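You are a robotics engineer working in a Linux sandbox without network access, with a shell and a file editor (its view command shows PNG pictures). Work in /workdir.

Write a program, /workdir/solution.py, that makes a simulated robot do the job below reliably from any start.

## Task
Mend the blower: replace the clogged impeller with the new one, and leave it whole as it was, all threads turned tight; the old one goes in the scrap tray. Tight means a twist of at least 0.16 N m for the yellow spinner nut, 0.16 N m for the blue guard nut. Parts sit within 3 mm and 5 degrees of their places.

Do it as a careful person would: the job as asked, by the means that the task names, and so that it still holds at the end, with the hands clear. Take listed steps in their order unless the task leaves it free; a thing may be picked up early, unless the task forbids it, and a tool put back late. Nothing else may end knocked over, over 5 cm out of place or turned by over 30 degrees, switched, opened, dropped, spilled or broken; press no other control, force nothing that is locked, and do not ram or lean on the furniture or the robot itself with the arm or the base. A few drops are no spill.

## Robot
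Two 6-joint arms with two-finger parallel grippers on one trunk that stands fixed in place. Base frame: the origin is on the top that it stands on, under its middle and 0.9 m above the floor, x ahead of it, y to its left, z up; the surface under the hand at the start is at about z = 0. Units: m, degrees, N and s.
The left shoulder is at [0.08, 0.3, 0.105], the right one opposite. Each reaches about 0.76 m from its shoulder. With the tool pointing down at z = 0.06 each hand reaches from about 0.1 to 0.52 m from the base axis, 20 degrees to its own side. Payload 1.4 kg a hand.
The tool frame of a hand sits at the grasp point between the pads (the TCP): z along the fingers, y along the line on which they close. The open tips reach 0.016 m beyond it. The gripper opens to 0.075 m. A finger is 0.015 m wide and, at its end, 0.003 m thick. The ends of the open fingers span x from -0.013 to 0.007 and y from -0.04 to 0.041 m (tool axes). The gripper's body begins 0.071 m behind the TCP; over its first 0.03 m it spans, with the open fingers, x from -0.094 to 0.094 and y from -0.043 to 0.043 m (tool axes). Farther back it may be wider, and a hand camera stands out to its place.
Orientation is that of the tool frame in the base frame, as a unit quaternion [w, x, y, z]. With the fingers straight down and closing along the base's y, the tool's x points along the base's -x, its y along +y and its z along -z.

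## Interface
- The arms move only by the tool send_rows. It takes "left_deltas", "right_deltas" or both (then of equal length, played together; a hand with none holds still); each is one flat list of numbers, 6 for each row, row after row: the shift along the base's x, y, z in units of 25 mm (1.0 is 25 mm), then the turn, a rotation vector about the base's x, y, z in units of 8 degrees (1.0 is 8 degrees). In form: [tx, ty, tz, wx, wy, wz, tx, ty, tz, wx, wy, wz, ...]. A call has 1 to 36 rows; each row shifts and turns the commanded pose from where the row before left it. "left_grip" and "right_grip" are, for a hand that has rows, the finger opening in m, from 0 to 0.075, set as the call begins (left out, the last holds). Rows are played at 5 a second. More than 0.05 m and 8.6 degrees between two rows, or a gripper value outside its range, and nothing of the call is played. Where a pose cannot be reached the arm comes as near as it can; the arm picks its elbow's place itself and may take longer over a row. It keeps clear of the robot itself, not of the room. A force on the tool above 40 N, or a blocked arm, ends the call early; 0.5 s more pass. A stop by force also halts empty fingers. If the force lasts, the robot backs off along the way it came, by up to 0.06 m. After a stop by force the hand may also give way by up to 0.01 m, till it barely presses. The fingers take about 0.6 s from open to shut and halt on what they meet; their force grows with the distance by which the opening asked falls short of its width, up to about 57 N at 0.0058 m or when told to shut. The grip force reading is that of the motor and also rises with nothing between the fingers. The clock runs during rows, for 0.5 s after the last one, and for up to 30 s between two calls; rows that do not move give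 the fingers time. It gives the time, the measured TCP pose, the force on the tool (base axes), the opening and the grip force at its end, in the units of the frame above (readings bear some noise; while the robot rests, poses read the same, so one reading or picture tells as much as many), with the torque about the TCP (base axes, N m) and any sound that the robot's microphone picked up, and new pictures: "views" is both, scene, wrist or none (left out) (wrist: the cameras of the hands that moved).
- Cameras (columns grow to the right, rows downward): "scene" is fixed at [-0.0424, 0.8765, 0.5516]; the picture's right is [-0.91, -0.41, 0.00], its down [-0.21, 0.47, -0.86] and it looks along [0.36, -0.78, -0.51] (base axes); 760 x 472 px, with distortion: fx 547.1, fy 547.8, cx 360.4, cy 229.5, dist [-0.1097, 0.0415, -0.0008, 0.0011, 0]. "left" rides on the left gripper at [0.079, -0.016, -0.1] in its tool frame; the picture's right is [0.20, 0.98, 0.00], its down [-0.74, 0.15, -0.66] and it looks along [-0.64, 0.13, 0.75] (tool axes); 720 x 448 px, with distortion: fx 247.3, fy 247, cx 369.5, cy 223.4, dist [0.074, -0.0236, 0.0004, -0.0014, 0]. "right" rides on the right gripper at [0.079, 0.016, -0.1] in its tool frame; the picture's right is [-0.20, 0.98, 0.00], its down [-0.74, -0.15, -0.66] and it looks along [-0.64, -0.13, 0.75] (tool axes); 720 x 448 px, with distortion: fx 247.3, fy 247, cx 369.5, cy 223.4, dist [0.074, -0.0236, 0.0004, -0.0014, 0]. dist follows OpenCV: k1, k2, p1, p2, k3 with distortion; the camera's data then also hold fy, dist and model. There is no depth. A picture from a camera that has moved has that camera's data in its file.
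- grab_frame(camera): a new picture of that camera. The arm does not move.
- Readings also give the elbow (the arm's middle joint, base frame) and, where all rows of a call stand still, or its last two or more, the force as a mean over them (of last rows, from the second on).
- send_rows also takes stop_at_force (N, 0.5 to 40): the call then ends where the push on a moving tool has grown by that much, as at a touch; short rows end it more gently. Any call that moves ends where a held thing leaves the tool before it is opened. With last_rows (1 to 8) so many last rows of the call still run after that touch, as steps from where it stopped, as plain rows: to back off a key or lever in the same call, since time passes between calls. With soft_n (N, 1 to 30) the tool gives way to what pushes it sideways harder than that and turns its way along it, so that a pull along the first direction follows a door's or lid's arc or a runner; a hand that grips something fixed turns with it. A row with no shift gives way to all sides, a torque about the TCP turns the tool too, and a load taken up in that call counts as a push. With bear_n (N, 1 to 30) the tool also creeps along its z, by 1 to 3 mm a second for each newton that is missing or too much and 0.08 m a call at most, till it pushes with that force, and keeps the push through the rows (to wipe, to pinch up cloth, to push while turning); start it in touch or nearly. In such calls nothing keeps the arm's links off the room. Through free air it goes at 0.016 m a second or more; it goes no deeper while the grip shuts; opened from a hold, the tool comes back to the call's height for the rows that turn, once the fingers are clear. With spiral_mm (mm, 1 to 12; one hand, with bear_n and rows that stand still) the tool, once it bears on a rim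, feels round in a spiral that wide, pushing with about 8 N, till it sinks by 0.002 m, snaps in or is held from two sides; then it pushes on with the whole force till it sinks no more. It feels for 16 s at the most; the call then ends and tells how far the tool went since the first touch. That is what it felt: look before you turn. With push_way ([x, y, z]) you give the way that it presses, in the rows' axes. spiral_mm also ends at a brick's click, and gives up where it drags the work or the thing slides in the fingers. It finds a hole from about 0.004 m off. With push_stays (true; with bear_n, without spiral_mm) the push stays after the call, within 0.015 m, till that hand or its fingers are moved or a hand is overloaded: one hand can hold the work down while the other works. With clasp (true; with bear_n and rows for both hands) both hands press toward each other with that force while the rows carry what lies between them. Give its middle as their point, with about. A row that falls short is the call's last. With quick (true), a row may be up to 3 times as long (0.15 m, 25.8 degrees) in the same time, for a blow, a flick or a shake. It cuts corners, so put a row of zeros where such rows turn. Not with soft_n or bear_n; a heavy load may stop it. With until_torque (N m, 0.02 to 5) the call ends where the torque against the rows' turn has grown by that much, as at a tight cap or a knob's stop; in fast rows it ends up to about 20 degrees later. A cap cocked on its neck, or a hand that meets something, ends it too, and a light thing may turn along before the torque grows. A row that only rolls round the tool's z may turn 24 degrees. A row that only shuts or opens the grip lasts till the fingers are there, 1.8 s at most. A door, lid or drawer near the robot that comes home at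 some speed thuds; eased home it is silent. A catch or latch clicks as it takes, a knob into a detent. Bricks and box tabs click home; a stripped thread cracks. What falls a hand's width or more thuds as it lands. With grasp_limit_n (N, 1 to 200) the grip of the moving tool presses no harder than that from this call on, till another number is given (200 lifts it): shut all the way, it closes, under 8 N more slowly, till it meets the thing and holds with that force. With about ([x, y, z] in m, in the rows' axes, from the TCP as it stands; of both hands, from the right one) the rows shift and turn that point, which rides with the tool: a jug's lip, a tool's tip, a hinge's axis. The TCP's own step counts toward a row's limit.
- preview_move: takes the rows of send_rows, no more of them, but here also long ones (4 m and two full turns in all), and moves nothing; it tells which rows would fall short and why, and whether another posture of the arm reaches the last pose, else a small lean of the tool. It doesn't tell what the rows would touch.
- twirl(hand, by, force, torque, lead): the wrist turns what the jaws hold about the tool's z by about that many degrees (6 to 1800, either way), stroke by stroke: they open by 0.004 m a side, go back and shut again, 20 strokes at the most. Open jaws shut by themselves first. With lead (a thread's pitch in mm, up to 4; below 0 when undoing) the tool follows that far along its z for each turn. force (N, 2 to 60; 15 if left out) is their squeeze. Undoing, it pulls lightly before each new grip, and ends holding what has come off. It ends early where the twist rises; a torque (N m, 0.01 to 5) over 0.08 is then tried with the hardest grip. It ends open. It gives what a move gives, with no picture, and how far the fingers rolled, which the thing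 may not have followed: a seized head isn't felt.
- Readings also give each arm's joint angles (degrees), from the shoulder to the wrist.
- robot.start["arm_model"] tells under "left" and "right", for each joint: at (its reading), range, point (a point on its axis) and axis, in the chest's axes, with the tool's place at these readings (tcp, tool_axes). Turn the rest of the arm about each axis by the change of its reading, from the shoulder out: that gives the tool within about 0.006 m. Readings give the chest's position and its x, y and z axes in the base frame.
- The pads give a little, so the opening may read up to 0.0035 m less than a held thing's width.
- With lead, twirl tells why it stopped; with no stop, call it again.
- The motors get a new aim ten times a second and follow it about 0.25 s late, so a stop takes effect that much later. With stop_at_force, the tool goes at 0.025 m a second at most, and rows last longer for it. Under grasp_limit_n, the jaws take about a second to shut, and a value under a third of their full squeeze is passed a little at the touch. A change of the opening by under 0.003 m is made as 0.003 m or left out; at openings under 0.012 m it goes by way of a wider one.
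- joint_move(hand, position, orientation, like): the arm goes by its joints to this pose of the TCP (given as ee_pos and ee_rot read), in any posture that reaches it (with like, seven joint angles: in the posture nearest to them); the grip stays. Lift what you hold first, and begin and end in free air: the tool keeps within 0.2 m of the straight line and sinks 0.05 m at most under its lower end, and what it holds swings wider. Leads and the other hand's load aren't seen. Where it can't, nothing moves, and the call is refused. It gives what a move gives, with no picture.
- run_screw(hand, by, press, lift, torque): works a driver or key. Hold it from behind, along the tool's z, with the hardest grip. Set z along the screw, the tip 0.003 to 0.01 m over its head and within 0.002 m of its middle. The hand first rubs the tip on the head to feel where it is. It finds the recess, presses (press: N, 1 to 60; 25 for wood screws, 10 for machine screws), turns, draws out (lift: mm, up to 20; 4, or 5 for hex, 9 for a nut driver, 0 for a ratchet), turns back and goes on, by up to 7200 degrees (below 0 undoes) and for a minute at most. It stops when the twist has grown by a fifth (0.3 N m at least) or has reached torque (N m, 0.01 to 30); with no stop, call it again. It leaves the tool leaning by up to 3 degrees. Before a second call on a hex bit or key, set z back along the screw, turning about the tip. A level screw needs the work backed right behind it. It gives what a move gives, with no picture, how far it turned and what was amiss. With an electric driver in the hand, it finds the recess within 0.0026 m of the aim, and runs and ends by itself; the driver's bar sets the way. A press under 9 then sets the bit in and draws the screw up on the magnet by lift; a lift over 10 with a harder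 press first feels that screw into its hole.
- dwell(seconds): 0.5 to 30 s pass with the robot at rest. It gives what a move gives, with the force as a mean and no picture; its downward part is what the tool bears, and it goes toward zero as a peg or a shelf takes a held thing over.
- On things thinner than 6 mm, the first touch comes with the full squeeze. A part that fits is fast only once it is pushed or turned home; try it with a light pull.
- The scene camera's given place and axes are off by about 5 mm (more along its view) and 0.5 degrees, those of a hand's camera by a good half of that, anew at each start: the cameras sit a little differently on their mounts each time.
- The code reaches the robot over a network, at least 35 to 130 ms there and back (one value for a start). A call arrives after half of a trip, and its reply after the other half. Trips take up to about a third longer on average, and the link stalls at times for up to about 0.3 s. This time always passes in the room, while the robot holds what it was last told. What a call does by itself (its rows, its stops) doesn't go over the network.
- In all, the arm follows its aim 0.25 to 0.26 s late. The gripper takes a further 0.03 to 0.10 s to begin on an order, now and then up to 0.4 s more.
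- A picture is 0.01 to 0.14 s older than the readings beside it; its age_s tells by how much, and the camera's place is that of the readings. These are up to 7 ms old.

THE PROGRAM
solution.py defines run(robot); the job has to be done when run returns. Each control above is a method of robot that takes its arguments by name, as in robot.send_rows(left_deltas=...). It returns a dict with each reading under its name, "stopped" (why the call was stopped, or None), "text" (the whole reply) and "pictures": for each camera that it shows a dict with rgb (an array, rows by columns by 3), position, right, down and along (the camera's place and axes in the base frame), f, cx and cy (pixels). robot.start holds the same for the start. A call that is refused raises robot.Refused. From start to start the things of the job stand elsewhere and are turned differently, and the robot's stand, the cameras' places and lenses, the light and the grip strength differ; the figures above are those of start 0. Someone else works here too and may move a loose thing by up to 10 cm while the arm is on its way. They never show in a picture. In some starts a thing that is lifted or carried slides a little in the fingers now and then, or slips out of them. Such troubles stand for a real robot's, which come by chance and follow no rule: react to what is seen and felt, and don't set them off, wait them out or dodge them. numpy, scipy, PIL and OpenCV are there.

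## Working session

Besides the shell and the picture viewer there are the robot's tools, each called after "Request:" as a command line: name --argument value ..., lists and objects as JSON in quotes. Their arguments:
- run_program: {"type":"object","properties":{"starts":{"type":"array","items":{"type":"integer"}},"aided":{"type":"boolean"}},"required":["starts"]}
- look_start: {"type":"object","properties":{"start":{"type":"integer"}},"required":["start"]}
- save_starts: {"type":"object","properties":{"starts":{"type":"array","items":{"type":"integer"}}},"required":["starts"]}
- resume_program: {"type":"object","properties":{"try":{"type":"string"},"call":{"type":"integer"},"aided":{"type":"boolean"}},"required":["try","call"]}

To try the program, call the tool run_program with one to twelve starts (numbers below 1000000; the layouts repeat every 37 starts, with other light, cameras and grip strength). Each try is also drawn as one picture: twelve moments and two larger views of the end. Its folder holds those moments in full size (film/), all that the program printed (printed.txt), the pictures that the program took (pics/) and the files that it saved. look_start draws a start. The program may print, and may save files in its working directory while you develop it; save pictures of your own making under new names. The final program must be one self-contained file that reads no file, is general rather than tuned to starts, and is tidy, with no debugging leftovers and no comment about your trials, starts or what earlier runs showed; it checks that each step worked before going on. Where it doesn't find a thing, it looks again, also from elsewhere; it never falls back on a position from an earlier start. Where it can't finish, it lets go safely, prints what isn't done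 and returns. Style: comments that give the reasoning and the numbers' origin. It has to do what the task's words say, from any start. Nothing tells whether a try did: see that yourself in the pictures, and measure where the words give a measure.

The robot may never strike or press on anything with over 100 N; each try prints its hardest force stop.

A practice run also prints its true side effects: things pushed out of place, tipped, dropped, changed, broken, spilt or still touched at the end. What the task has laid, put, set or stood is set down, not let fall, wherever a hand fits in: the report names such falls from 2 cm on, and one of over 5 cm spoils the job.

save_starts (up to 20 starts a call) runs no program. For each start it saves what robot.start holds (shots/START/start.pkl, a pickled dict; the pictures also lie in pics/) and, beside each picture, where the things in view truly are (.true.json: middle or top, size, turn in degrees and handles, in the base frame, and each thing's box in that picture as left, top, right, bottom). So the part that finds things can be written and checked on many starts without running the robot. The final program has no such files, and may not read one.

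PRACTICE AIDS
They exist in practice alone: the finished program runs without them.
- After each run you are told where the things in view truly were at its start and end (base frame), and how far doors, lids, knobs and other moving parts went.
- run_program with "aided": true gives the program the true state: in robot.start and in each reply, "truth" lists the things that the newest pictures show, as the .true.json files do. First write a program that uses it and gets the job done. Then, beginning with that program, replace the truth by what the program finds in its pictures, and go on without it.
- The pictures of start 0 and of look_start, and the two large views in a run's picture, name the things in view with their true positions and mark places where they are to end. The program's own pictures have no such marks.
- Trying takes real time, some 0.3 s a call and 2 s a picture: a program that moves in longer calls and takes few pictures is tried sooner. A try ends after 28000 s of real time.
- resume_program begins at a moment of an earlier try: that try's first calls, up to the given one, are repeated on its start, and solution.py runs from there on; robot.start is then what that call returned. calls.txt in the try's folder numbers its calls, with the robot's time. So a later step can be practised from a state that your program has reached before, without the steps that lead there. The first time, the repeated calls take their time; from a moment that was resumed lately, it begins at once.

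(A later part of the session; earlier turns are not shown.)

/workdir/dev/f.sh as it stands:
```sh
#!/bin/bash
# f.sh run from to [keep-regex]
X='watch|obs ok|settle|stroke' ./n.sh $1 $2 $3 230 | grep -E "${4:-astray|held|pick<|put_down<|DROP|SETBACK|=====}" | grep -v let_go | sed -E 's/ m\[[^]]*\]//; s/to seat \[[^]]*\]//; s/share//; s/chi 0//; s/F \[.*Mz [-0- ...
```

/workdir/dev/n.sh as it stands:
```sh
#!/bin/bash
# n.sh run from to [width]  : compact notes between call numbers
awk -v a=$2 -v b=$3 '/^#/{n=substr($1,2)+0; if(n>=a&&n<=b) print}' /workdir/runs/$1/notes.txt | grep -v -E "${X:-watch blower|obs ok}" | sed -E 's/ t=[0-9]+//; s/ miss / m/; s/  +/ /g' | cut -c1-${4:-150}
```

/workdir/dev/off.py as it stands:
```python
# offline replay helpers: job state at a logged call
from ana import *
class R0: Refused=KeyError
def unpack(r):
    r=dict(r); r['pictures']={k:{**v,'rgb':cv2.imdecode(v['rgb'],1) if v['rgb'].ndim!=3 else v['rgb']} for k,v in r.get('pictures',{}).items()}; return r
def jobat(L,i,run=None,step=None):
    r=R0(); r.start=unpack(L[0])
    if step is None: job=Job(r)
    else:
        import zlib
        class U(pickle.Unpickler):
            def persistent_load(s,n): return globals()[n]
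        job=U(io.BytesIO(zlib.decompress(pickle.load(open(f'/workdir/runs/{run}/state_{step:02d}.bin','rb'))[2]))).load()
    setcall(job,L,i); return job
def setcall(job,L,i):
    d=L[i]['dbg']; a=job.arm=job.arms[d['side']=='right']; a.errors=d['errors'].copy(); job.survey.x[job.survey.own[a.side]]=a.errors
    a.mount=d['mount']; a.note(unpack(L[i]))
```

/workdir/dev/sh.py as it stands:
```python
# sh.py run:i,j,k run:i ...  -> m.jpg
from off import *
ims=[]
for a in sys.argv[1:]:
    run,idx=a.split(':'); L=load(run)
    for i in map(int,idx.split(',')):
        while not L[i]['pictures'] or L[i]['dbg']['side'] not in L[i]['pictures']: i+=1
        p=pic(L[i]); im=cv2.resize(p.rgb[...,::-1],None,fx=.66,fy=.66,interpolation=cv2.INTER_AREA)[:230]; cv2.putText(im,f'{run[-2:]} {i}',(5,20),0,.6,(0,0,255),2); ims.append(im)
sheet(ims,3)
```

```bash
cd /workdir/dev; W=170 ./f.sh 034_start101 60 130 'put_down|=====|watch|park'; echo; X='settle' ./n.sh 034_start101 440 490 190; ls ../runs/034_start101/ | head -30
```

```text
#60 travel<park l [188.3 564.8 53.5] y4 l25  w23.6 P 
#61 put_down<park l [188.1 565.5 22.5] y4 l25  w23.6 
#62 lower<put_down l [187.9 565.1 21.1] y4 l25  w23.6 
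#63 lower<put_down l [187.3 566.0 19.0] y4 l25  w23.6 
#64 lower<put_down l [187.8 566.7 16.7] y4 l25  w23.6 
#65 lower<put_down l [187.8 566.7 16.3] y4 l25  w23.6 
#66 lower<put_down l [188.3 566.3 16.0] y4 l26  w23.6 
#70 ===== 3 take off the second guard nut
#116 travel<park l [492.0 358.8 54.5] y28 l25  w24.6 P 
#117 put_down<park l [499.0 358.0 29.6] y28 l27  w24.6 
#118 lower<put_down l [500.6 359.0 29.1] y28 l27  w24.6 
#122 ===== 4 take off the guard

#440 let_go<screw_on l [431.2 210.9 133.7] y51 l25 m[-0.9 0.8 -0.3 0.2 0.1 0.7] F [2.0 -0.9 1.6] Mz -0.02 w41.6 
#441 let_go<screw_on l [431.8 210.4 154.9] y51 l25 m[-0.3 0.4 1.0 0.1 -0.2 0.6] F [-2.7 1.2 -2.1] Mz 0.03 w41.6 
#442 let_go<screw_on l [431.9 209.4 192.6] y51 l27 m[-0.2 -0.6 -1.3 -0.0 0.0 0.3] F [-0.4 0.8 -0.6] Mz -0.01 w41.6 P 
#442 ===== 11 screw the second guard nut on tight
#443 travel<approach l [500.0 359.4 199.4] y8 l25 m[-2.4 -0.1 -0.6 0.0 0.2 0.2] F [-2.1 -0.6 0.2] Mz 0.04 w41.6 
#444 travel<approach l [500.0 360.2 87.6] y8 l25 m[-2.4 0.7 -2.2 0.0 0.1 0.2] F [1.8 -0.2 0.8] Mz 0.00 w41.6 P 
#444 obs FAIL share 0.22 n 10 [11.3 -3.0 0.2 -0.0 -0.1 0.1] [502.4 359.6 27.5 16.2]
#444 spot blue nut [494.9 357.6 0.0] 36.00 
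#444 obs FAIL share 0.29 n 13 [13.7 5.4 0.0 0.0 -0.0 0.0] [494.9 357.6 0.0 16.2]
#444 watch blue nut False 
#445 travel<search l [499.7 359.9 201.3] y8 l25 m[-0.3 -0.4 1.3 0.2 0.0 0.2] F [-4.4 -0.6 -2.1] Mz -0.01 w41.6 
#446 travel<search l [478.3 356.0 198.8] y8 l23 m[2.3 -0.9 -1.2 0.1 -0.3 0.2] F [-1.1 0.5 -2.1] Mz -0.02 w41.6 P 
#446 obs FAIL share 0.52 n 24 [17.2 -3.3 0.3 -0.0 -0.1 0.1] [502.4 359.6 27.5 16.2]
#446 spot blue nut [494.5 357.2 0.0] 38.00 
#446 obs FAIL share 0.50 n 24 [9.5 3.1 0.1 0.0 -0.0 -0.0] [494.5 357.2 0.0 16.2]
#446 watch blue nut False 
#447 travel<search l [473.5 357.1 198.5] y87 l20 m[-2.5 0.2 -1.5 -0.2 0.0 -0.0] F [1.9 1.0 1.0] Mz 0.00 w41.6 P 
#447 obs FAIL share 0.49 n 24 [12.1 1.2 0.2 0.0 -0.1 0.2] [502.4 359.6 27.5 16.2]
#447 spot blue nut [494.1 358.4 0.0] 38.00 
#447 obs ok share 0.51 n 25 [2.0 5.8 0.1 0.0 -0.0 0.0] [492.1 352.6 0.0 16.2]
#447 watch blue nut True 
#448 travel<approach l [492.1 352.8 199.8] y7 l25 m[0.1 0.2 -0.1 -0.1 0.2 0.4] F [-4.2 -0.7 -2.9] Mz 0.06 w41.6 
#449 travel<approach l [489.7 351.3 91.3] y7 l25 m[-2.3 -1.3 1.6 -0.2 0.4 0.1] F [1.0 0.5 0.4] Mz -0.02 w41.6 P 
#449 obs FAIL share 0.23 n 10 [11.4 1.0 0.2 0.0 -0.1 0.1] [492.1 352.6 0.0 16.2]
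#449 spot blue nut [495.0 357.2 0.0] 37.00 
#449 obs FAIL share 0.23 n 10 [14.3 6.1 0.0 0.0 -0.0 0.0] [495.0 357.2 0.0 16.2]
#449 watch blue nut False 
#450 travel<search l [474.8 350.8 198.7] y7 l22 m[-2.1 1.0 -1.3 -0.3 0.1 0.4] F [2.0 0.5 1.4] Mz 0.03 w41.6 P 
#450 obs ok share 0.52 n 25 [7.4 -2.6 0.1 -0.0 -0.1 -0.1] [485.5 355.1 -0.0 16.2]
#450 watch blue nut True 
#451 travel<approach l [482.5 355.2 89.3] y8 l25 m[-3.0 0.1 -0.4 -0.2 0.2 0.3] F [0.0 -0.3 1.5] Mz 0.00 w41.6 P 
#451 obs FAIL share 0.36 n 16 [6.0 1.6 0.2 0.0 -0.1 0.0] [485.5 355.1 -0.0 16.2]
#451 spot blue nut [495.4 359.0 0.0] 38.00 
#451 obs FAIL share 0.30 n 13 [16.0 6.0 0.0 0.0 -0.0 0.0] [495.4 359.0 0.0 16.2]
#451 watch blue nut False 
#452 travel<search l [474.4 354.4 200.4] y8 l22 m[-1.9 -0.0 0.4 -0.3 0.1 0.4] F [-2.1 -0.6 -1.6] Mz 0.03 w41.6 P 
#452 obs FAIL share 0.48 n 23 [0.3 -0.1 0.0 0.0 -0.0 -0.0] [485.5 355.1 -0.0 16.2]
#452 spot blue nut [495.1 358.5 0.0] 38.00 
#452 obs FAIL share 0.48 n 23 [9.9 3.3 0.0 0.0 -0.0 -0.0] [495.1 358.5 0.0 16.2]
#452 watch blue nut False 
#453 travel<search l [474.8 354.9 198.6] y87 l20 m[-1.6 0.5 -1.4 -0.1 -0.1 0.1] F [3.1 0.9 2.0] Mz 0.00 w41.6 P 
#453 obs ok share 0.53 n 26 [-7.2 2.9 0.0 0.0 0.0 0.1] [492.1 352.4 -0.0 16.1]
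#453 watch blue nut True 
#454 travel<approach l [491.3 352.4 199.8] y7 l25 m[-0.8 0.0 -0.2 -0.1 -0.2 0.5] F [0.7 0.6 0.9] Mz 0.01 w41.6 
#455 travel<approach l [491.0 353.4 89.1] y7 l25 m[-1.1 1.1 -0.5 -0.2 -0.2 0.4] F [0.8 1.3 0.7] Mz 0.01 w41.6 P 
#455 obs FAIL share 0.23 n 10 [11.4 0.7 0.2 0.0 -0.1 0.0] [492.1 352.4 -0.0 16.1]
#455 spot blue nut [494.7 357.4 0.0] 35.00 
#455 obs FAIL share 0.27 n 12 [14.6 5.8 0.0 0.0 -0.0 0.0] [494.7 357.4 0.0 16.1]
#455 watch blue nut False 
#456 travel<search l [475.1 351.7 200.3] y7 l23 m[-1.6 0.0 0.3 -0.2 -0.2 0.3] F [-2.8 -0.6 -1.3] Mz 0.02 w41.6 P 
#456 obs FAIL share 0.48 n 23 [6.9 -2.5 0.1 -0.0 -0.1 -0.1] [492.1 352.4 -0.0 16.1]
#456 spot blue nut [494.5 358.3 0.0] 39.00 
#456 obs ok share 0.52 n 25 [9.8 3.1 0.0 0.0 -0.0 -0.0] [484.7 355.2 0.0 16.1]
#456 watch blue nut True 
#457 travel<approach l [483.7 355.1 90.2] y8 l25 m[-1.0 -0.1 0.6 -0.2 0.1 0.2] F [-0.5 0.0 1.3] Mz -0.01 w41.6 P 
#457 obs FAIL share 0.25 n 11 [5.5 1.7 0.1 0.0 -0.1 0.0] [484.7 355.2 0.0 16.1]
#457 spot blue nut [494.7 359.3 0.0] 36.00 
#457 obs FAIL share 0.25 n 11 [15.7 6.0 0.0 -0.0 -0.0 0.0] [494.7 359.3 0.0 16.1]
#457 watch blue nut False 
#458 travel<search l [476.7 353.6 200.7] y8 l23 m[0.3 -0.5 0.7 -0.2 -0.1 0.3] F [0.9 1.3 1.8] Mz -0.01 w41.6 P 
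#458 obs ok share 0.54 n 26 [0.1 -0.8 0.0 0.0 -0.0 -0.0] [484.6 355.9 0.0 16.1]
#458 watch blue nut True 
#458 !!!!! SETBACK the blue nut could not be approached | approach<take<screw_on<<lambda><attempt
#459 back_off<<module> l [477.5 353.0 200.6] y8 l23 m[1.1 -1.0 0.6 -0.2 -0.1 0.1] F [0.8 -0.1 0.8] Mz -0.03 w41.6 
#460 back_off<<module> l [478.1 352.8 201.0] y8 l23 m[0.6 -0.2 0.4 -0.0 -0.0 0.0] F [-2.1 -0.4 -0.8] Mz -0.02 w41.6 
#461 travel<approach l [484.2 356.9 90.0] y8 l25 m[-0.4 1.0 0.4 -0.2 -0.0 0.3] F [-0.9 -0.1 0.1] Mz 0.03 w41.6 P 
#461 obs FAIL share 0.34 n 15 [5.9 0.1 0.2 0.0 -0.1 0.0] [484.6 355.9 0.0 16.1]
#461 spot blue nut [495.1 359.4 0.0] 35.00 
#461 obs FAIL share 0.25 n 11 [16.0 6.0 0.0 -0.0 -0.0 0.0] [495.1 359.4 0.0 16.1]
#461 watch blue nut False 
#462 travel<search l [475.3 357.5 198.9] y8 l23 m[-0.9 1.7 -1.1 -0.2 -0.2 0.4] F [-1.6 -1.4 -1.9] Mz 0.03 w41.6 P 
#462 obs ok share 0.52 n 25 [0.1 -0.2 0.0 0.0 -0.0 -0.0] [484.5 356.1 0.0 16.1]
#462 watch blue nut True 
#463 travel<approach l [482.7 356.4 89.1] y8 l25 m[-1.8 0.3 -0.5 -0.2 0.0 0.2] F [2.4 0.9 0.6] Mz -0.04 w41.6 P 
#463 obs FAIL share 0.39 n 17 [4.8 2.6 0.2 0.0 -0.1 0.0] [484.5 356.1 0.0 16.1]
#463 spot blue nut [496.0 357.2 0.0] 37.00 
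#463 obs FAIL share 0.27 n 12 [16.1 5.6 0.0 -0.0 -0.0 0.0] [496.0 357.2 0.0 16.1]
#463 watch blue nut False 
#464 travel<search l [475.0 355.4 200.2] y8 l22 m[-1.2 -0.2 0.2 -0.2 0.0 0.3] F [-2.4 0.0 -1.9] Mz -0.01 w41.6 P 
#464 obs ok share 0.56 n 27 [-0.3 1.4 0.0 0.0 -0.0 0.0] [484.8 354.7 0.0 16.1]
#464 watch blue nut True 
#465 travel<approach l [483.3 355.1 90.3] y8 l25 m[-1.5 0.3 0.8 -0.2 0.1 0.2] F [0.0 0.2 1.5] Mz 0.02 w41.6 P 
#465 obs FAIL share 0.30 n 13 [5.4 2.5 0.2 0.0 -0.1 0.0] [484.8 354.7 0.0 16.1]
#465 spot blue nut [495.5 357.5 0.0] 34.00 
#465 obs FAIL share 0.24 n 11 [16.0 5.9 0.0 0.0 -0.0 0.0] [495.5 357.5 0.0 16.1]
#465 watch blue nut False 
#466 travel<search l [475.0 354.7 200.2] y8 l23 m[-1.4 0.5 0.2 -0.2 -0.1 0.3] F [-1.7 -1.4 -1.7] Mz 0.01 w41.6 P 
#466 obs FAIL share 0.48 n 23 [0.1 -0.9 0.0 -0.0 -0.0 -0.0] [484.8 354.7 0.0 16.1]
#466 spot blue nut [494.1 358.7 0.0] 37.00 
#466 obs ok share 0.54 n 26 [9.4 3.0 0.0 0.0 -0.0 -0.0] [484.7 355.7 0.0 16.0]
#466 watch blue nut True 
#467 travel<approach l [483.0 355.7 89.8] y7 l25 m[-1.6 0.0 0.3 -0.1 0.1 0.0] F [0.9 0.0 0.8] Mz 0.02 w41.6 P 
#467 obs FAIL share 0.27 n 12 [5.1 3.2 0.1 0.0 -0.1 0.0] [484.7 355.7 0.0 16.0]
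#467 spot blue nut [495.5 358.0 0.0] 36.00 
#467 obs FAIL share 0.27 n 12 [16.1 5.9 0.0 0.0 -0.0 0.0] [495.5 358.0 0.0 16.0]
#467 watch blue nut False 
#468 travel<search l [475.9 353.9 199.0] y8 l23 m[-0.4 -1.0 -1.0 -0.1 -0.2 0.1] F [-1.5 -0.6 -1.2] Mz -0.02 w41.6 P 
#468 obs ok share 0.52 n 25 [-0.1 1.2 0.0 0.0 -0.0 0.0] [484.8 354.6 0.0 16.0]
#468 watch blue nut True 
#469 travel<approach l [483.9 352.9 89.8] y7 l25 m[-0.8 -1.7 0.3 -0.1 0.2 -0.1] F [-0.5 0.1 0.5] Mz 0.01 w41.6 P 
#469 obs FAIL share 0.32 n 14 [4.9 3.0 0.1 0.0 -0.1 0.0] [484.8 354.6 0.0 16.0]
#469 spot blue nut [495.6 357.4 0.0] 34.00 
#469 obs FAIL share 0.23 n 10 [16.0 6.1 0.0 -0.0 -0.0 0.0] [495.6 357.4 0.0 16.0]
#469 watch blue nut False 
#470 travel<search l [476.9 351.0 199.4] y8 l23 m[0.2 -1.0 -0.6 -0.2 -0.2 0.5] F [-4.9 -0.9 -3.6] Mz -0.02 w41.6 P 
#470 obs ok share 0.54 n 26 [-0.2 0.1 0.1 0.0 -0.0 -0.0] [485.0 354.5 0.0 16.0]
#470 watch blue nut True 
#470 !!!!! SETBACK the blue nut could not be approached | approach<take<screw_on<<lambda><attempt
#471 back_off<<module> l [477.5 350.5 199.7] y7 l23 m[0.9 -1.5 -0.3 -0.2 -0.3 0.3] F [-2.3 -0.3 -1.0] Mz -0.03 w41.6 
#472 back_off<<module> l [478.1 349.5 199.2] y7 l23 m[0.5 -0.9 -0.8 0.0 0.1 -0.1] F [-1.9 -0.3 -0.8] Mz 0.00 w41.6 
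#473 travel<approach l [482.7 353.8 89.3] y8 l25 m[-2.3 -0.7 -0.2 -0.2 0.1 0.4] F [2.6 0.5 0.0] Mz 0.00 w41.6 P 
#473 obs FAIL share 0.30 n 13 [5.4 0.7 0.2 0.0 -0.2 0.0] [485.0 354.5 0.0 16.0]
#473 spot blue nut [495.5 359.1 0.0] 35.00 
#473 obs FAIL share 0.34 n 15 [16.1 6.1 0.0 -0.0 -0.0 0.0] [495.5 359.1 0.0 16.0]
#473 watch blue nut False 
#474 travel<search l [472.6 352.1 200.8] y8 l23 m[-3.9 -1.0 0.8 -0.2 -0.3 0.5] F [-3.0 -0.2 -1.8] Mz 0.02 w41.6 P 
#474 obs ok share 0.54 n 26 [0.3 -1.2 0.0 -0.0 -0.0 -0.0] [484.7 355.7 0.0 16.0]
#474 watch blue nut True 
#475 travel<approach l [483.1 355.2 90.8] y8 l25 m[-1.5 -0.5 1.4 -0.2 0.2 0.3] F [1.4 -0.3 0.1] Mz 0.00 w41.6 P 
#475 obs FAIL share 0.23 n 10 [4.9 2.2 0.1 0.0 -0.1 0.0] [484.7 355.7 0.0 16.0]
#475 spot blue nut [495.0 359.2 0.0] 35.00 
#475 obs FAIL share 0.27 n 12 [15.3 6.0 0.0 0.0 -0.0 0.0] [495.0 359.2 0.0 16.0]
#475 watch blue nut False 
#476 travel<search l [474.6 353.3 198.8] y8 l23 m[-1.7 -1.0 -1.2 -0.2 -0.1 0.4] F [-1.8 -0.3 -2.6] Mz -0.01 w41.6 P 
#476 obs FAIL share 0.46 n 22 [-0.1 0.1 0.0 0.0 -0.0 -0.0] [484.7 355.7 0.0 16.0]
#476 spot blue nut [494.6 358.7 0.0] 38.00 
#476 obs FAIL share 0.38 n 18 [9.3 3.5 0.0 0.0 -0.0 -0.0] [494.6 358.7 0.0 16.0]
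#476 watch blue nut False 
#477 travel<search l [475.7 353.1 198.5] y87 l20 m[-0.6 -1.2 -1.5 0.1 0.1 0.2] F [0.8 -0.6 0.1] Mz -0.05 w41.6 P 
#477 obs FAIL share 0.47 n 23 [-7.5 3.4 -0.0 0.0 0.0 0.0] [484.7 355.7 0.0 16.0]
#477 spot blue nut [494.5 358.2 0.0] 39.00 
#477 obs FAIL share 0.47 n 23 [1.8 6.0 0.1 0.0 -0.0 0.0] [494.5 358.2 0.0 16.0]
#477 watch blue nut False 
#478 travel<search l [474.6 354.7 199.1] y-71 l20 m[-1.7 0.4 -0.9 -0.3 0.1 0.4] F [-0.8 0.7 -2.1] Mz 0.05 w41.6 P 
#478 obs ok share 0.53 n 25 [-2.7 -6.0 0.1 -0.0 -0.0 -0.1] [487.2 361.4 0.0 15.9]
#478 watch blue nut True 
#479 travel<approach l [487.4 360.2 199.4] y8 l25 m[0.2 -1.2 -0.6 0.1 0.1 0.0] F [-2.4 0.4 -1.8] Mz -0.02 w41.6 
#480 travel<approach l [486.0 362.0 89.3] y8 l25 m[-1.1 0.6 -0.2 -0.0 -0.0 0.2] F [0.2 -0.7 1.1] Mz -0.01 w41.6 P 
#480 obs FAIL share 0.30 n 14 [6.8 8.3 0.2 0.0 -0.2 0.1] [487.2 361.4 0.0 15.9]
#480 spot blue nut [495.6 357.7 0.0] 41.00 
#480 obs FAIL share 0.28 n 13 [15.6 5.2 0.0 0.0 -0.0 0.0] [495.6 357.7 0.0 15.9]
#480 watch blue nut False 
#481 travel<search l [473.8 359.5 199.4] y8 l23 m[-1.8 -1.0 -0.6 -0.1 -0.2 0.1] F [-1.7 -1.0 -0.5] Mz 0.03 w41.6 P 
#481 obs FAIL share 0.50 n 23 [2.2 5.9 0.0 0.1 -0.1 0.1] [487.2 361.4 0.0 15.9]
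#481 spot blue nut [494.7 357.3 0.0] 36.00 
#481 obs FAIL share 0.52 n 24 [9.9 2.4 0.0 0.0 -0.0 -0.0] [494.7 357.3 0.0 15.9]
#481 watch blue nut False 
#482 travel<search l [475.0 359.3 198.3] y87 l20 m[-0.5 -1.1 -1.7 0.0 -0.1 0.1] F [2.0 -0.6 0.8] Mz -0.02 w41.6 P 
#482 obs ok share 0.55 n 27 [-5.1 8.2 0.0 0.1 -0.0 0.1] [492.0 353.6 0.0 15.9]
#482 watch blue nut True 
#483 travel<approach l [491.7 353.0 199.1] y8 l25 m[-0.3 -0.6 -0.9 -0.3 0.0 0.5] F [-5.9 -0.2 -3.0] Mz 0.03 w41.6 
#484 travel<approach l [489.0 353.6 90.6] y7 l25 m[-3.0 0.0 1.2 -0.4 0.2 0.4] F [1.1 0.0 0.3] Mz -0.03 w41.6 P 
#484 obs FAIL share 0.34 n 15 [10.9 1.1 0.1 0.0 -0.2 0.0] [492.0 353.6 0.0 15.9]
#484 spot blue nut [495.1 357.9 0.0] 36.00 
#484 obs FAIL share 0.30 n 13 [14.3 5.7 0.0 0.0 -0.0 0.0] [495.1 357.9 0.0 15.9]
#484 watch blue nut False 
#485 travel<search l [474.9 352.4 199.4] y8 l23 m[-1.8 0.3 -0.6 -0.3 -0.4 0.6] F [-2.3 0.0 -1.2] Mz 0.00 w41.6 P 
#485 obs FAIL share 0.50 n 24 [6.7 -2.0 0.1 -0.0 -0.1 -0.0] [492.0 353.6 0.0 15.9]
#485 spot blue nut [494.3 359.0 0.0] 38.00 
#485 obs ok share 0.54 n 26 [9.6 3.3 0.0 0.0 -0.0 -0.0] [484.7 355.7 0.0 15.9]
#485 watch blue nut True 
#486 travel<approach l [482.5 354.9 90.3] y8 l25 m[-2.2 -0.9 0.9 -0.3 0.1 0.3] F [-0.5 0.4 0.8] Mz 0.02 w41.6 P 
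#486 obs FAIL share 0.34 n 15 [5.1 1.9 0.2 0.0 -0.2 0.0] [484.7 355.7 0.0 15.9]
#486 spot blue nut [495.1 359.4 0.0] 36.00 
#486 obs FAIL share 0.23 n 10 [15.9 6.1 0.0 -0.0 -0.0 0.0] [495.1 359.4 0.0 15.9]
#486 watch blue nut False 
#487 travel<search l [475.3 352.8 198.8] y8 l23 m[-1.1 -1.2 -1.2 -0.3 -0.3 0.4] F [-2.4 0.1 -1.5] Mz 0.01 w41.6 P 
#487 obs FAIL share 0.48 n 23 [0.2 -0.3 0.1 0.0 -0.0 -0.0] [484.7 355.7 0.0 15.9]
#487 spot blue nut [494.2 358.8 0.0] 39.00 
#487 obs ok share 0.56 n 27 [9.6 2.9 0.1 0.0 -0.0 -0.0] [484.6 355.9 0.0 15.8]
#487 watch blue nut True 
#487 !!!!! SETBACK the blue nut could not be approached | approach<take<screw_on<<lambda><attempt
#488 back_off<<module> l [476.1 352.5 198.9] y8 l23 m[-0.3 -1.5 -1.1 -0.3 -0.4 0.3] F [-2.3 -0.1 -1.4] Mz 0.00 w41.6 
#489 back_off<<module> l [476.3 351.5 199.4] y8 l23 m[0.2 -1.0 -0.6 0.0 0.1 0.2] F [3.5 0.4 2.7] Mz -0.03 w41.6 
#490 travel<approach l [482.9 354.6 88.7] y8 l25 m[-1.6 -1.3 -0.6 -0.3 -0.1 0.2] F [0.4 -0.5 1.0] Mz 0.00 w41.6 P 
#490 obs FAIL share 0.34 n 15 [4.7 1.8 0.2 0.0 -0.2 0.0] [484.6 355.9 0.0 15.8]
#490 spot blue nut [495.4 358.8 0.0] 35.00 
#490 obs FAIL share 0.25 n 11 [15.6 5.9 0.0 0.0 -0.0 0.0] [495.4 358.8 0.0 15.8]
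#490 watch blue nut False 
calls.txt
film
film.png
log.pkl
notes.txt
pics
printed.txt
solution.py
state_00.bin
state_01.bin
state_02.bin
state_03.bin
state_04.bin
state_05.bin
state_06.bin
state_07.bin
state_08.bin
state_09.bin
state_10.bin
state_11.bin
state_c458.bin
state_c470.bin
state_c487.bin
state_c508.bin
state_c527.bin
state_c546.bin
state_c565.bin
```

```bash
cd /workdir/dev; cat p3_arm.py
```

```text
# ---------------------------------------------------------------- the arms

GRIP = frame((0, 0, .008))      # the middle of the pads' ends, in the tool frame; all poses here are of this point
JOINTS = [0, 1, 3, 4, 5, 6]     # the third of the seven listed joints is a dummy
TRAVEL = .20                    # with the grip at this height, what it holds clears the blower by 0.03 m


class Setback(Exception):
    """A step went wrong in a way that a fresh start at it may mend."""


class Chain:
    """The arm as its motors believe it to be."""

    def __init__(self, model, chest):
        self.home, self.limits = np.array(model['at'])[JOINTS], np.array(model['range'])[JOINTS]
        self.points = np.array(model['point'])[JOINTS] + chest
        self.axes = np.array(model['axis'])[JOINTS]
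        self.axes /= np.linalg.norm(self.axes, axis=1)[:, None]
        self.tool = frame(np.add(model['tcp'], chest), Rotation.from_matrix(np.array(model['tool_axes']).T).as_matrix())

    def fk(self, q, with_jacobian=False):
        R, t, P, A = np.eye(3), np.zeros(3), [], []
        for point, axis, angle in zip(self.points, self.axes, q - self.home):
            P.append(R @ point + t)
            A.append(R @ axis)
            R = R @ rot(axis * angle)
            t = P[-1] - R @ point
        T = frame(t, R) @ self.tool
        return (T, np.vstack([np.cross(A, T[:3, 3] - P).T, np.transpose(A)])) if with_jacobian else T

    def bearing(self, p):
        return np.degrees(np.arctan2(p[1] - self.points[0, 1], p[0] - self.points[0, 0]))

    def ik(self, T, q=None):
        if q is None:       # elbow up, hand down
            az = self.bearing(T[:3, 3])
            q = np.array([az * self.axes[0, 2], 15, 90, 75, 90, wrap(heading(T) - az) * self.axes[5, 2]])
        for _ in range(25):
            now, J = self.fk(q, True)
            e = gap(T, now)
            e[3:] = np.radians(e[3:])
            if np.abs(e).max() < 2e-5:
                return q
            dq = np.degrees(np.linalg.solve(J.T @ J + 1e-6 * np.eye(6), J.T @ e))
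            q = q + dq * min(1, 20 / np.abs(dq).max())
        return None


class Arm:
    """One arm, moved in true coordinates.

    The readings come from the motors, whose zeros are off by degrees. `errors` holds the six joint
    offsets, a shift of the whole arm and the camera's slip on its mount; Survey learns them.
    """
    PRIOR = np.array([.8, .8, 1.8, 3.5, 1.5, 1.7] + [.0035] * 3 + [.0025] * 3 + [.3] * 3)

    def __init__(self, robot, side):
        self.robot, self.side = robot, side
        self.chain = Chain(robot.start['arm_model'][side], np.array(robot.start['chest position']))
        self.foot = self.chain.points[0, :2]
        self.errors = np.zeros(15)
        self.bias = np.zeros(6)         # what the command needs beyond the aim to overcome sag and friction
        self.load = self.span = None    # the part in the fingers, and their opening round it
        self.gripped = self.held = None     # its frame in that of the grip: as it was taken, and as last seen
        self.mount = None
        self.note(robot.start)
        self.mount = inv(self.tcp) @ Picture(robot.start['pictures'][side]).T
        self.note(robot.start)
        self.sent, self.aim = self.tcp, self.q

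    def note(self, reply):
        r = {k[len(self.side) + 1:]: v for k, v in reply.items() if k.startswith(self.side + '_')}
        self.reply, self.picture = reply, None
        self.tcp = frame(r['ee_pos'], Rotation.from_quat(np.roll(r['ee_rot'], -1)).as_matrix())
        self.width, self.squeeze = r['gripper_width'], r['gripper_force']
        self.force, self.moment = np.array(r.get('mean force', r['wrist_force'])), np.array(r['moment'])
        if self.mount is not None and self.side in reply.get('pictures', {}):
            self.picture = Picture(reply['pictures'][self.side])
            self.tcp = self.picture.T @ inv(self.mount)     # the camera's axes come with more digits
        coarse = np.array(r['joint angles'])[JOINTS]
        fine = self.chain.ik(self.tcp, coarse)
        self.q = coarse if fine is None else fine

    def shift(self, errors):
        # The offsets leave the hand's place nearly right in the starting posture and grow from there.
        return errors[6:9] + self.chain.tool[:3, 3] - self.chain.fk(self.chain.home + errors[:6])[:3, 3]

    def true_tool(self, q, errors):
        return frame(self.shift(errors)) @ self.chain.fk(q + errors[:6])

    def lens(self, errors=None):
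        """The camera in the tool frame."""
        return nudge(self.mount, (self.errors if errors is None else errors)[9:])

    def camera(self, errors=None):
        errors = self.errors if errors is None else errors
        return self.true_tool(self.q, errors) @ self.lens(errors)

    def pose(self, q=None):
        return self.true_tool(self.q if q is None else q, self.errors) @ GRIP

    def angles(self, T, near=None):
        """Motor angles that would put the grip truly at T, and how far each is from its limits."""
        offsets = self.errors[:6]
        q = self.chain.ik(frame(-self.shift(self.errors)) @ T @ inv(GRIP), None if near is None else near + offsets)
        if q is None:
            return None, None
        both = np.array([q - offsets, q])       # the limits bind the reading, the hard stops the true joint
        return q - offsets, np.minimum(both - self.chain.limits[:, 0], self.chain.limits[:, 1] - both).min(0)

    def solve(self, T, margin=3., near=None):
        """Motor angles for T, or None. A nearly straight elbow is weak and inexact."""
        q, room = self.angles(T, near)
        return q if q is not None and room.min() > margin and q[2] > 35 else None

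    def eased(self, T, margin=4.):
        """T tipped outward, or rolled back, by as little as brings it within reach: the wrist bends by 88 degrees at most."""
        for _ in range(50):
            if self.solve(T, margin) is not None:
                return T
            q, room = self.angles(T)
            if q is not None and room[5] <= margin:
                T = min((T @ level(0, 0, a) for a in (-2.5, 2.5)), key=lambda T: abs(self.angles(T, q)[0][5]))
            else:
                az = np.radians(self.chain.bearing(T[:3, 3]) if q is None else q[0] * self.chain.axes[0, 2])
                T = nudge(T, [0, 0, 0, 2.5 * np.sin(az), -2.5 * np.cos(az), 0])
        raise Setback('a place is out of reach')

    def facing(self, p, turn=0., lean=0.):
        """A downward pose at p, turned by `turn` from the arm's own plane."""
        return self.eased(downward(p, self.chain.bearing(p) + turn, lean))

    def over(self, place):
        """The point at travel height that is nearest to `place` and easy to reach."""
        out = place[:2, 3] - self.foot
        return np.r_[self.foot + out * np.clip(norm(out), .2, .42) / norm(out), TRAVEL]

    def send(self, angles, grip=None, wait=0, still=0, look=False, **options):
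        """Plays one row for each set of motor angles, with `wait` rows at rest before and `still` after."""
        rows = [np.zeros(6)] * wait
        for q in angles:
            T = self.chain.fk(np.clip(q + self.bias, *(self.chain.limits + [.7, -.7]).T))
            rows.append(gap(T, self.sent) / ([.025] * 3 + [8.] * 3))
            self.sent, self.aim = T, q
        rows += [np.zeros(6)] * still
        for start in range(0, len(rows), 36):
            args = {self.side + '_deltas': np.ravel(rows[start:start + 36]).tolist(), **options}
            if grip is not None:
                args[self.side + '_grip'] = float(grip)
            if look and start + 36 >= len(rows):
                args['views'] = 'wrist'
            self.note(self.robot.send_rows(**args))
            cut = bool(self.reply['stopped']) or 'out of reach' in self.reply['text']
            if cut or 'bear_n' in options:       # the robot goes on from where the hand now is
                self.sent, self.aim = self.tcp, self.q - self.bias
            if self.load and self.width < self.span - .008:
                lost, self.load = self.load, None
                lost.lose()
                raise Setback(f'the {lost.name} left the fingers')
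            if cut:
                return False
        return True

    def steps(self, way, step, turn):
        """Angles along way(0..1), eased at both ends, in rows of at most `step` m and `turn` degrees."""
        n = 1
        while True:
            t = np.arange(1, n + 1) / n
            qs = [way(s) for s in t - .5 * np.sin(2 * np.pi * t) / (2 * np.pi)]
            if any(q is None for q in qs):
                raise Setback('a pose on the way is out of reach')
            Ts = [self.sent] + [self.chain.fk(q + self.bias) for q in qs]
            d = np.array([gap(b, a) for a, b in zip(Ts, Ts[1:])])
            size = np.c_[np.linalg.norm(d[:, :3], axis=1) / step, np.linalg.norm(d[:, 3:], axis=1) / turn]
            if size.max() <= 1:
                return qs
            if n > 150:
                raise Setback('the way has a jump')
            n = max(n + 1, int(n * min(size.max(), 4)))

    def catch_up(self):
        """Takes what was last commanded as the aim, so that a way can begin there without a jump."""
        q = self.chain.ik(self.sent, self.aim + self.bias)
        self.aim = self.aim if q is None else q - self.bias

    def line(self, T, step=.03, turn=7.5, **options):
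        self.catch_up()
        T0 = self.pose(self.aim)
        d = gap(T, T0)
        return self.send(self.steps(lambda s: self.solve(nudge(T0, d * s), -3., self.aim), step, turn), **options)

    def swing(self, T, step=.045, turn=8., **options):
        """Goes to T evenly in every joint."""
        self.bias = np.zeros(6)
        self.catch_up()
        q0, q1 = self.aim, self.solve(T, 0.)
        if q1 is None:
            raise Setback('a pose is out of reach')
        return self.send(self.steps(lambda s: q0 + (q1 - q0) * s, step, turn), **options)

    def raised(self, T):
        return self.eased(lifted(T, max(0., TRAVEL - T[2, 3])))

    def travel(self, T, grip=None, **options):
        """Goes to T over the top of things."""
        here = self.pose()
        legs = [(self.line, T)]
        if norm(T[:2, 3] - here[:2, 3]) > .02 or abs(wrap(heading(T) - heading(here))) > 20:
            legs = [(self.line, self.raised(here))] * bool(here[2, 3] < TRAVEL - .015)
            legs += [(self.swing, self.raised(T)), (self.line, T)] if T[2, 3] < TRAVEL - .03 else [(self.swing, T)]
        if T[2, 3] < .1:
            options['stop_at_force'] = 20       # down here the hand may meet things that are no part of the job
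        for move, goal in legs:
            if not move(goal, step=.04, **(dict(options, grip=grip) if goal is T else {})):
                raise Setback('the way was blocked')

    def miss(self):
        d = gap(self.pose(self.aim), self.pose())
        return norm(d[:3]), norm(d[3:])

    def settle(self, within=.001, tries=3, **options):
        """In free air: adds what the soft joints fall short by to the command until the hand is there.

        The hand comes to rest with a scatter of about 0.7 mm, so a small miss is made up only in part.
        """
        for _ in range(tries):
            metres, degrees = self.miss()
            if metres < within and degrees < 700 * within:
                break
            self.bias = np.clip(self.bias + (.9 if metres > .002 else .6) * (self.aim - self.q), -2.5, 2.5)
            self.send([self.aim], **options)

    def look(self, past_load=True):
        """The picture from where the hand is, with the hand and, if so wished, what it holds blanked out."""
        if self.picture is None:
            self.send([], still=1, look=True)
        self.picture.clear[:] = 1
        hide_hand(self.picture, self.side, self.width, self.lens())
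        for body in solids(self.load.model) if self.load and past_load else []:
            self.picture.hide(apply(GRIP @ self.held, body), self.lens())
        return self.picture


class Survey:
    """Kalman filter over both arms' errors and the places (x, y, yaw, z) of the blower and of one loose part."""
    BLOWER, LOOSE = np.arange(30, 34), np.arange(34, 38)
    PLAY = spread(.0005, .15)       # play in the joints, which differs from picture to picture
    STEPS = np.array([.01] * 6 + [1e-5] * 6 + [.01] * 3 + [1e-5, 1e-5, .01, 1e-5])

    def __init__(self, arms):
        self.x = np.zeros(38)
        self.P = np.diag(np.r_[Arm.PRIOR, Arm.PRIOR, np.zeros(8)] ** 2)
        self.own = {arm.side: np.arange(15) + 15 * i for i, arm in enumerate(arms)}
        self.arms = arms

    def expect(self, slot, place, metres, degrees, height=0.):
        self.x[slot] = *place[:2, 3], heading(place), place[2, 3]
        self.P[slot, :] = self.P[:, slot] = 0
        self.loosen(slot, metres, degrees, height)

    def loosen(self, slot, metres, degrees, height=0.):
        self.P[slot, slot] += np.square([metres, metres, degrees, height])

    def where(self, slot):
        return level(*self.x[slot])

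    def predict(self, arm, slot):
        """The view as a function of the state, the part of the state that it needs, and its value and spread."""
        i = np.r_[self.own[arm.side], slot]

        def view(x):
            return inv(level(*x[15:])) @ arm.camera(x[:15])

        T, J = jacobian(view, self.x[i], self.STEPS)
        return view, i, T, J @ self.P[np.ix_(i, i)] @ J.T + self.PLAY

    def absorb(self, view, i, T, H, noise):
        """Takes in that a picture showed view(x[i]) to be T, with the information H."""
        x0, P = self.x[i], self.P[np.ix_(i, i)]
        x = x0
        for _ in range(3):
            Tx, J = jacobian(view, x, self.STEPS[:len(i)])
            W = np.linalg.inv(J @ P @ J.T + noise)
            step = self.P[:, i] @ J.T @ W @ (gap(T, Tx) + J @ (x - x0))
            x = x0 + step[i]
        C = self.P[:, i] @ J.T
        P = self.P - C @ (W - W @ np.linalg.solve(W + H, W)) @ C.T
        self.P = (P + P.T) / 2      # round-off in its symmetry would grow with every update
        self.x = self.x + step
        for arm in self.arms:
            arm.errors = self.x[self.own[arm.side]]

    def observe(self, arm, model, slot, search=0, start=None):
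        """Fits the model in the arm's picture; returns the camera's pose in the model's frame, or None."""
        pic, joints = arm.look(), self.own[arm.side][:6]
        self.P[joints, joints] += .03 ** 2      # sag makes the offsets drift with the posture
        view, i, T0, S = self.predict(arm, slot)
        T, H, share, met = fit_view(pic, model, T0, S, search, start)
        d = gap(T, T0)
        if share < .5 or met < min(30, len(model) / 8) or d @ np.linalg.solve(S, d) > 60:
            return None
        self.absorb(view, i, T, H, self.PLAY)
        return T

    def observe_fingers(self, arm):
        """The camera sits up to 5 mm off its given place; the fingers in its picture tell where."""
        pic, i, noise = arm.look(), self.own[arm.side], spread(.0005, .1)
        pic.clear[:] = 1
        T0, J = jacobian(arm.lens, self.x[i], self.STEPS[:15])
        T, H, share, _ = fit_view(pic, finger_model(arm.side, arm.width), T0, J @ self.P[np.ix_(i, i)] @ J.T + noise, 20)
        if share > .72:
            self.absorb(arm.lens, i, T, H, noise)
        return share > .72
```

```bash
cd /workdir/dev; X='settle' ./n.sh 034_start101 112 124 190; sed -n '116,121p' ../runs/034_start101/calls.txt | cut -c1-260; python3 sh.py 034_start101:115,116,121,444
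```

```text
#112 is_free<unscrew l [345.6 32.5 144.6] y29 l25 m[-0.9 -0.9 0.3 -0.1 -0.3 -0.2] F [-1.5 2.2 -0.9] Mz 0.00 w24.6 P 
#112 is_free True rise 6.15
#113 unscrew<take_off l [345.6 32.3 155.1] y-40 l25 m[-1.4 -0.8 -1.1 0.0 0.2 0.1] F [0.4 0.0 -1.1] Mz 0.01 w24.6 P 
#113 held share 0.79 n 23 [0.4 0.1 0.8 0.0 0.4 -0.0] to seat [-0.2 -1.9 21.1 0.1 -0.2 75.8] tilt 0.2 
#114 travel<free_spot l [346.2 30.2 200.1] y-40 l25 m[0.6 -2.1 0.1 -0.1 -0.3 -0.3] F [-1.8 1.3 -2.5] Mz -0.02 w24.6 
#115 travel<free_spot l [494.2 357.0 200.4] y28 l27 m[0.7 -2.3 0.4 -0.3 0.0 -0.3] F [-6.0 0.1 -4.1] Mz -0.06 w24.6 P 
#116 travel<park l [492.0 358.8 54.5] y28 l25 m[-1.6 -0.6 1.0 -0.3 -0.3 -0.1] F [-0.6 -0.4 0.8] Mz 0.01 w24.6 P 
#116 held share 0.90 n 26 [0.0 0.2 0.0 -0.1 0.1 0.0] to seat [146.5 326.2 -79.4 -0.1 0.5 143.3] tilt 0.4 
#117 put_down<park l [499.0 358.0 29.6] y28 l27 m[5.4 -1.4 6.2 -0.1 -1.5 -0.3] F [-5.5 0.0 9.5] Mz -0.07 w24.6 
#118 lower<put_down l [500.6 359.0 29.1] y28 l27 m[7.0 -0.4 7.7 -0.1 -1.9 -0.3] F [-5.4 -0.8 9.6] Mz -0.04 w24.6 
#119 let_go<put_down l [493.9 358.0 30.1] y28 l25 m[0.3 -1.4 1.0 -0.3 -0.3 -0.2] F [-2.9 0.2 0.2] Mz -0.03 w24.6 
#120 let_go<put_down l [493.9 358.5 29.9] y28 l25 m[0.3 -0.9 0.8 -0.0 -0.3 -0.3] F [-1.1 0.3 1.1] Mz 0.02 w41.6 
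#121 let_go<put_down l [493.8 357.7 48.6] y28 l25 m[0.2 -1.8 -0.5 0.0 -0.1 -0.2] F [-0.5 0.5 -2.0] Mz -0.01 w41.6 
#122 let_go<put_down l [491.2 358.3 86.8] y28 l25 m[-2.3 -1.1 -2.3 -0.1 -0.0 -0.1] F [1.4 0.5 -0.9] Mz -0.01 w41.6 P 
#122 obs FAIL share 0.43 n 20 [20.3 -3.9 0.4 -0.0 -0.1 0.3] [502.4 359.6 27.5 16.2]
#122 spot blue nut [495.0 360.2 0.0] 37.00 
#122 obs FAIL share 0.28 n 13 [11.9 10.0 0.0 0.0 -0.0 0.0] [495.0 360.2 0.0 16.2]
#122 watch blue nut False 
#122 ===== 4 take off the guard
#123 travel<approach l [491.2 356.7 201.4] y28 l25 m[-0.0 -1.6 1.4 0.1 -0.1 -0.1] F [-4.1 0.3 -2.5] Mz 0.01 w41.6 
#124 travel<approach l [389.5 121.6 192.4] y-28 l18 m[0.3 0.1 -0.6 0.0 -0.0 0.2] F [0.9 -0.7 0.7] Mz 0.03 w41.6 P 
#124 obs ok share 0.82 n 251 [-1.1 0.6 -0.0 -0.3 -0.2 -0.2] [388.6 121.2 -115.4 0.0]
#124 watch guard True 
116 278.4 s send_rows
117 280.3 s send_rows
118 281.2 s send_rows
119 282.0 s send_rows
120 283.3 s send_rows
121 284.3 s send_rows
```

View /workdir/dev/m.jpg

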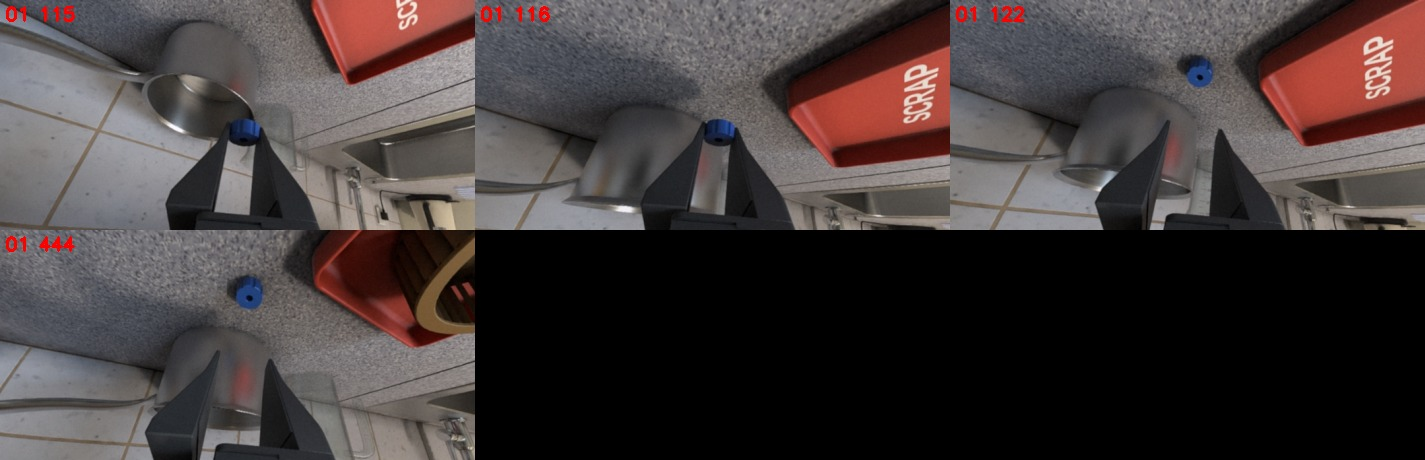

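```bash
cd /workdir/dev; cat spots.py nog.py | head -70; sed -n '/^CELL\|^GRID/p' p2_parts.py p1_core.py; sed -n '/^def bare_counter/,/^def /p' p2_parts.py
```

```text
import re,glob,numpy as np,cv2
im=np.full((500,1400,3),255,np.uint8)
def px(x,y): return int(700-y), int(400-x)
for c in (0,0),(60,300),(60,-300): cv2.circle(im,px(*c),50,(0,0,0),1)
for f in sorted(glob.glob('/workdir/runs/0[23][0-9]_*/notes.txt')):
    step=0
    for l in open(f):
        m=re.search(r'===== (\d+)',l)
        if m: step=int(m.group(1))
        m=re.search(r'put_down<park [lr] \[([-\d.]+) ([-\d.]+) ([-\d.]+)\] y(-?\d+) l(\d+)',l)
        if m:
            x,y=float(m.group(1)),float(m.group(2))
            cv2.circle(im,px(x,y),4,{4:(0,160,0),5:(0,200,255)}.get(step,(255,0,0) if step<4 else (0,0,255)),-1)
cv2.circle(im,px(-20,-108),8,(0,0,255),2)
cv2.imwrite('m.jpg',im)
from off import *
import zlib,re
def state(run,name):
    class U(pickle.Unpickler):
        def persistent_load(s,n): return globals()[n]
    return U(io.BytesIO(zlib.decompress(pickle.load(open(f'/workdir/runs/{run}/{name}','rb'))[2]))).load()
if __name__=='__main__':
  for run,c in (a.split(':') for a in sys.argv[1:]):
    j=state(run,f'state_c{c}.bin'); arm=j.arm
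    nut=[p for p in j.parts if p.astray][0]; print(run,c,nut.name,nut.place[:3,3]*1000,'nut_lean',j.nut_lean(nut))
    for lean in (j.nut_lean(nut),0,10,20):
        hold=grasp(nut,lean); ahead=arm.chain.bearing(nut.place[:3,3])-heading(hold); row=[]
        for t in (0,20,-20,40,-40,60,-60,80,-80,100,-100):
            T=turned(nut.place,ahead+t)@hold; P=apply(T,HAND)
            row.append('%s%s%d'%('.' if arm.solve(T,4.) is not None else 'X','.' if arm.solve(lifted(T,.02)) is not None else 'X',j.room(P,None)*1000))
        print('  ',lean,' '.join(row))
CELL = .003
GRID = np.stack(np.meshgrid(np.arange(-.18, .78, CELL), np.arange(-.9, .9, CELL)), -1)     # all within reach
def bare_counter(pic, T):
    """Cells seen to be bare, and cells seen at all. The counter is evenly speckled; things are smooth or edged."""
    light = np.log(pic.rgb.astype(np.float32).mean(2) + 15)
    grain = np.abs(cv2.GaussianBlur(light, (0, 0), .9) - cv2.GaussianBlur(light, (0, 0), 2.2))
    grain = cv2.medianBlur(np.clip(grain * 4000, 0, 255).astype(np.uint8), 11)
    view, seen = from_above(pic, T, np.float32((grain > 30) & (grain < 200)), 0.)
    return seen & (cv2.GaussianBlur(view, (0, 0), 1.5) > .7), seen
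```

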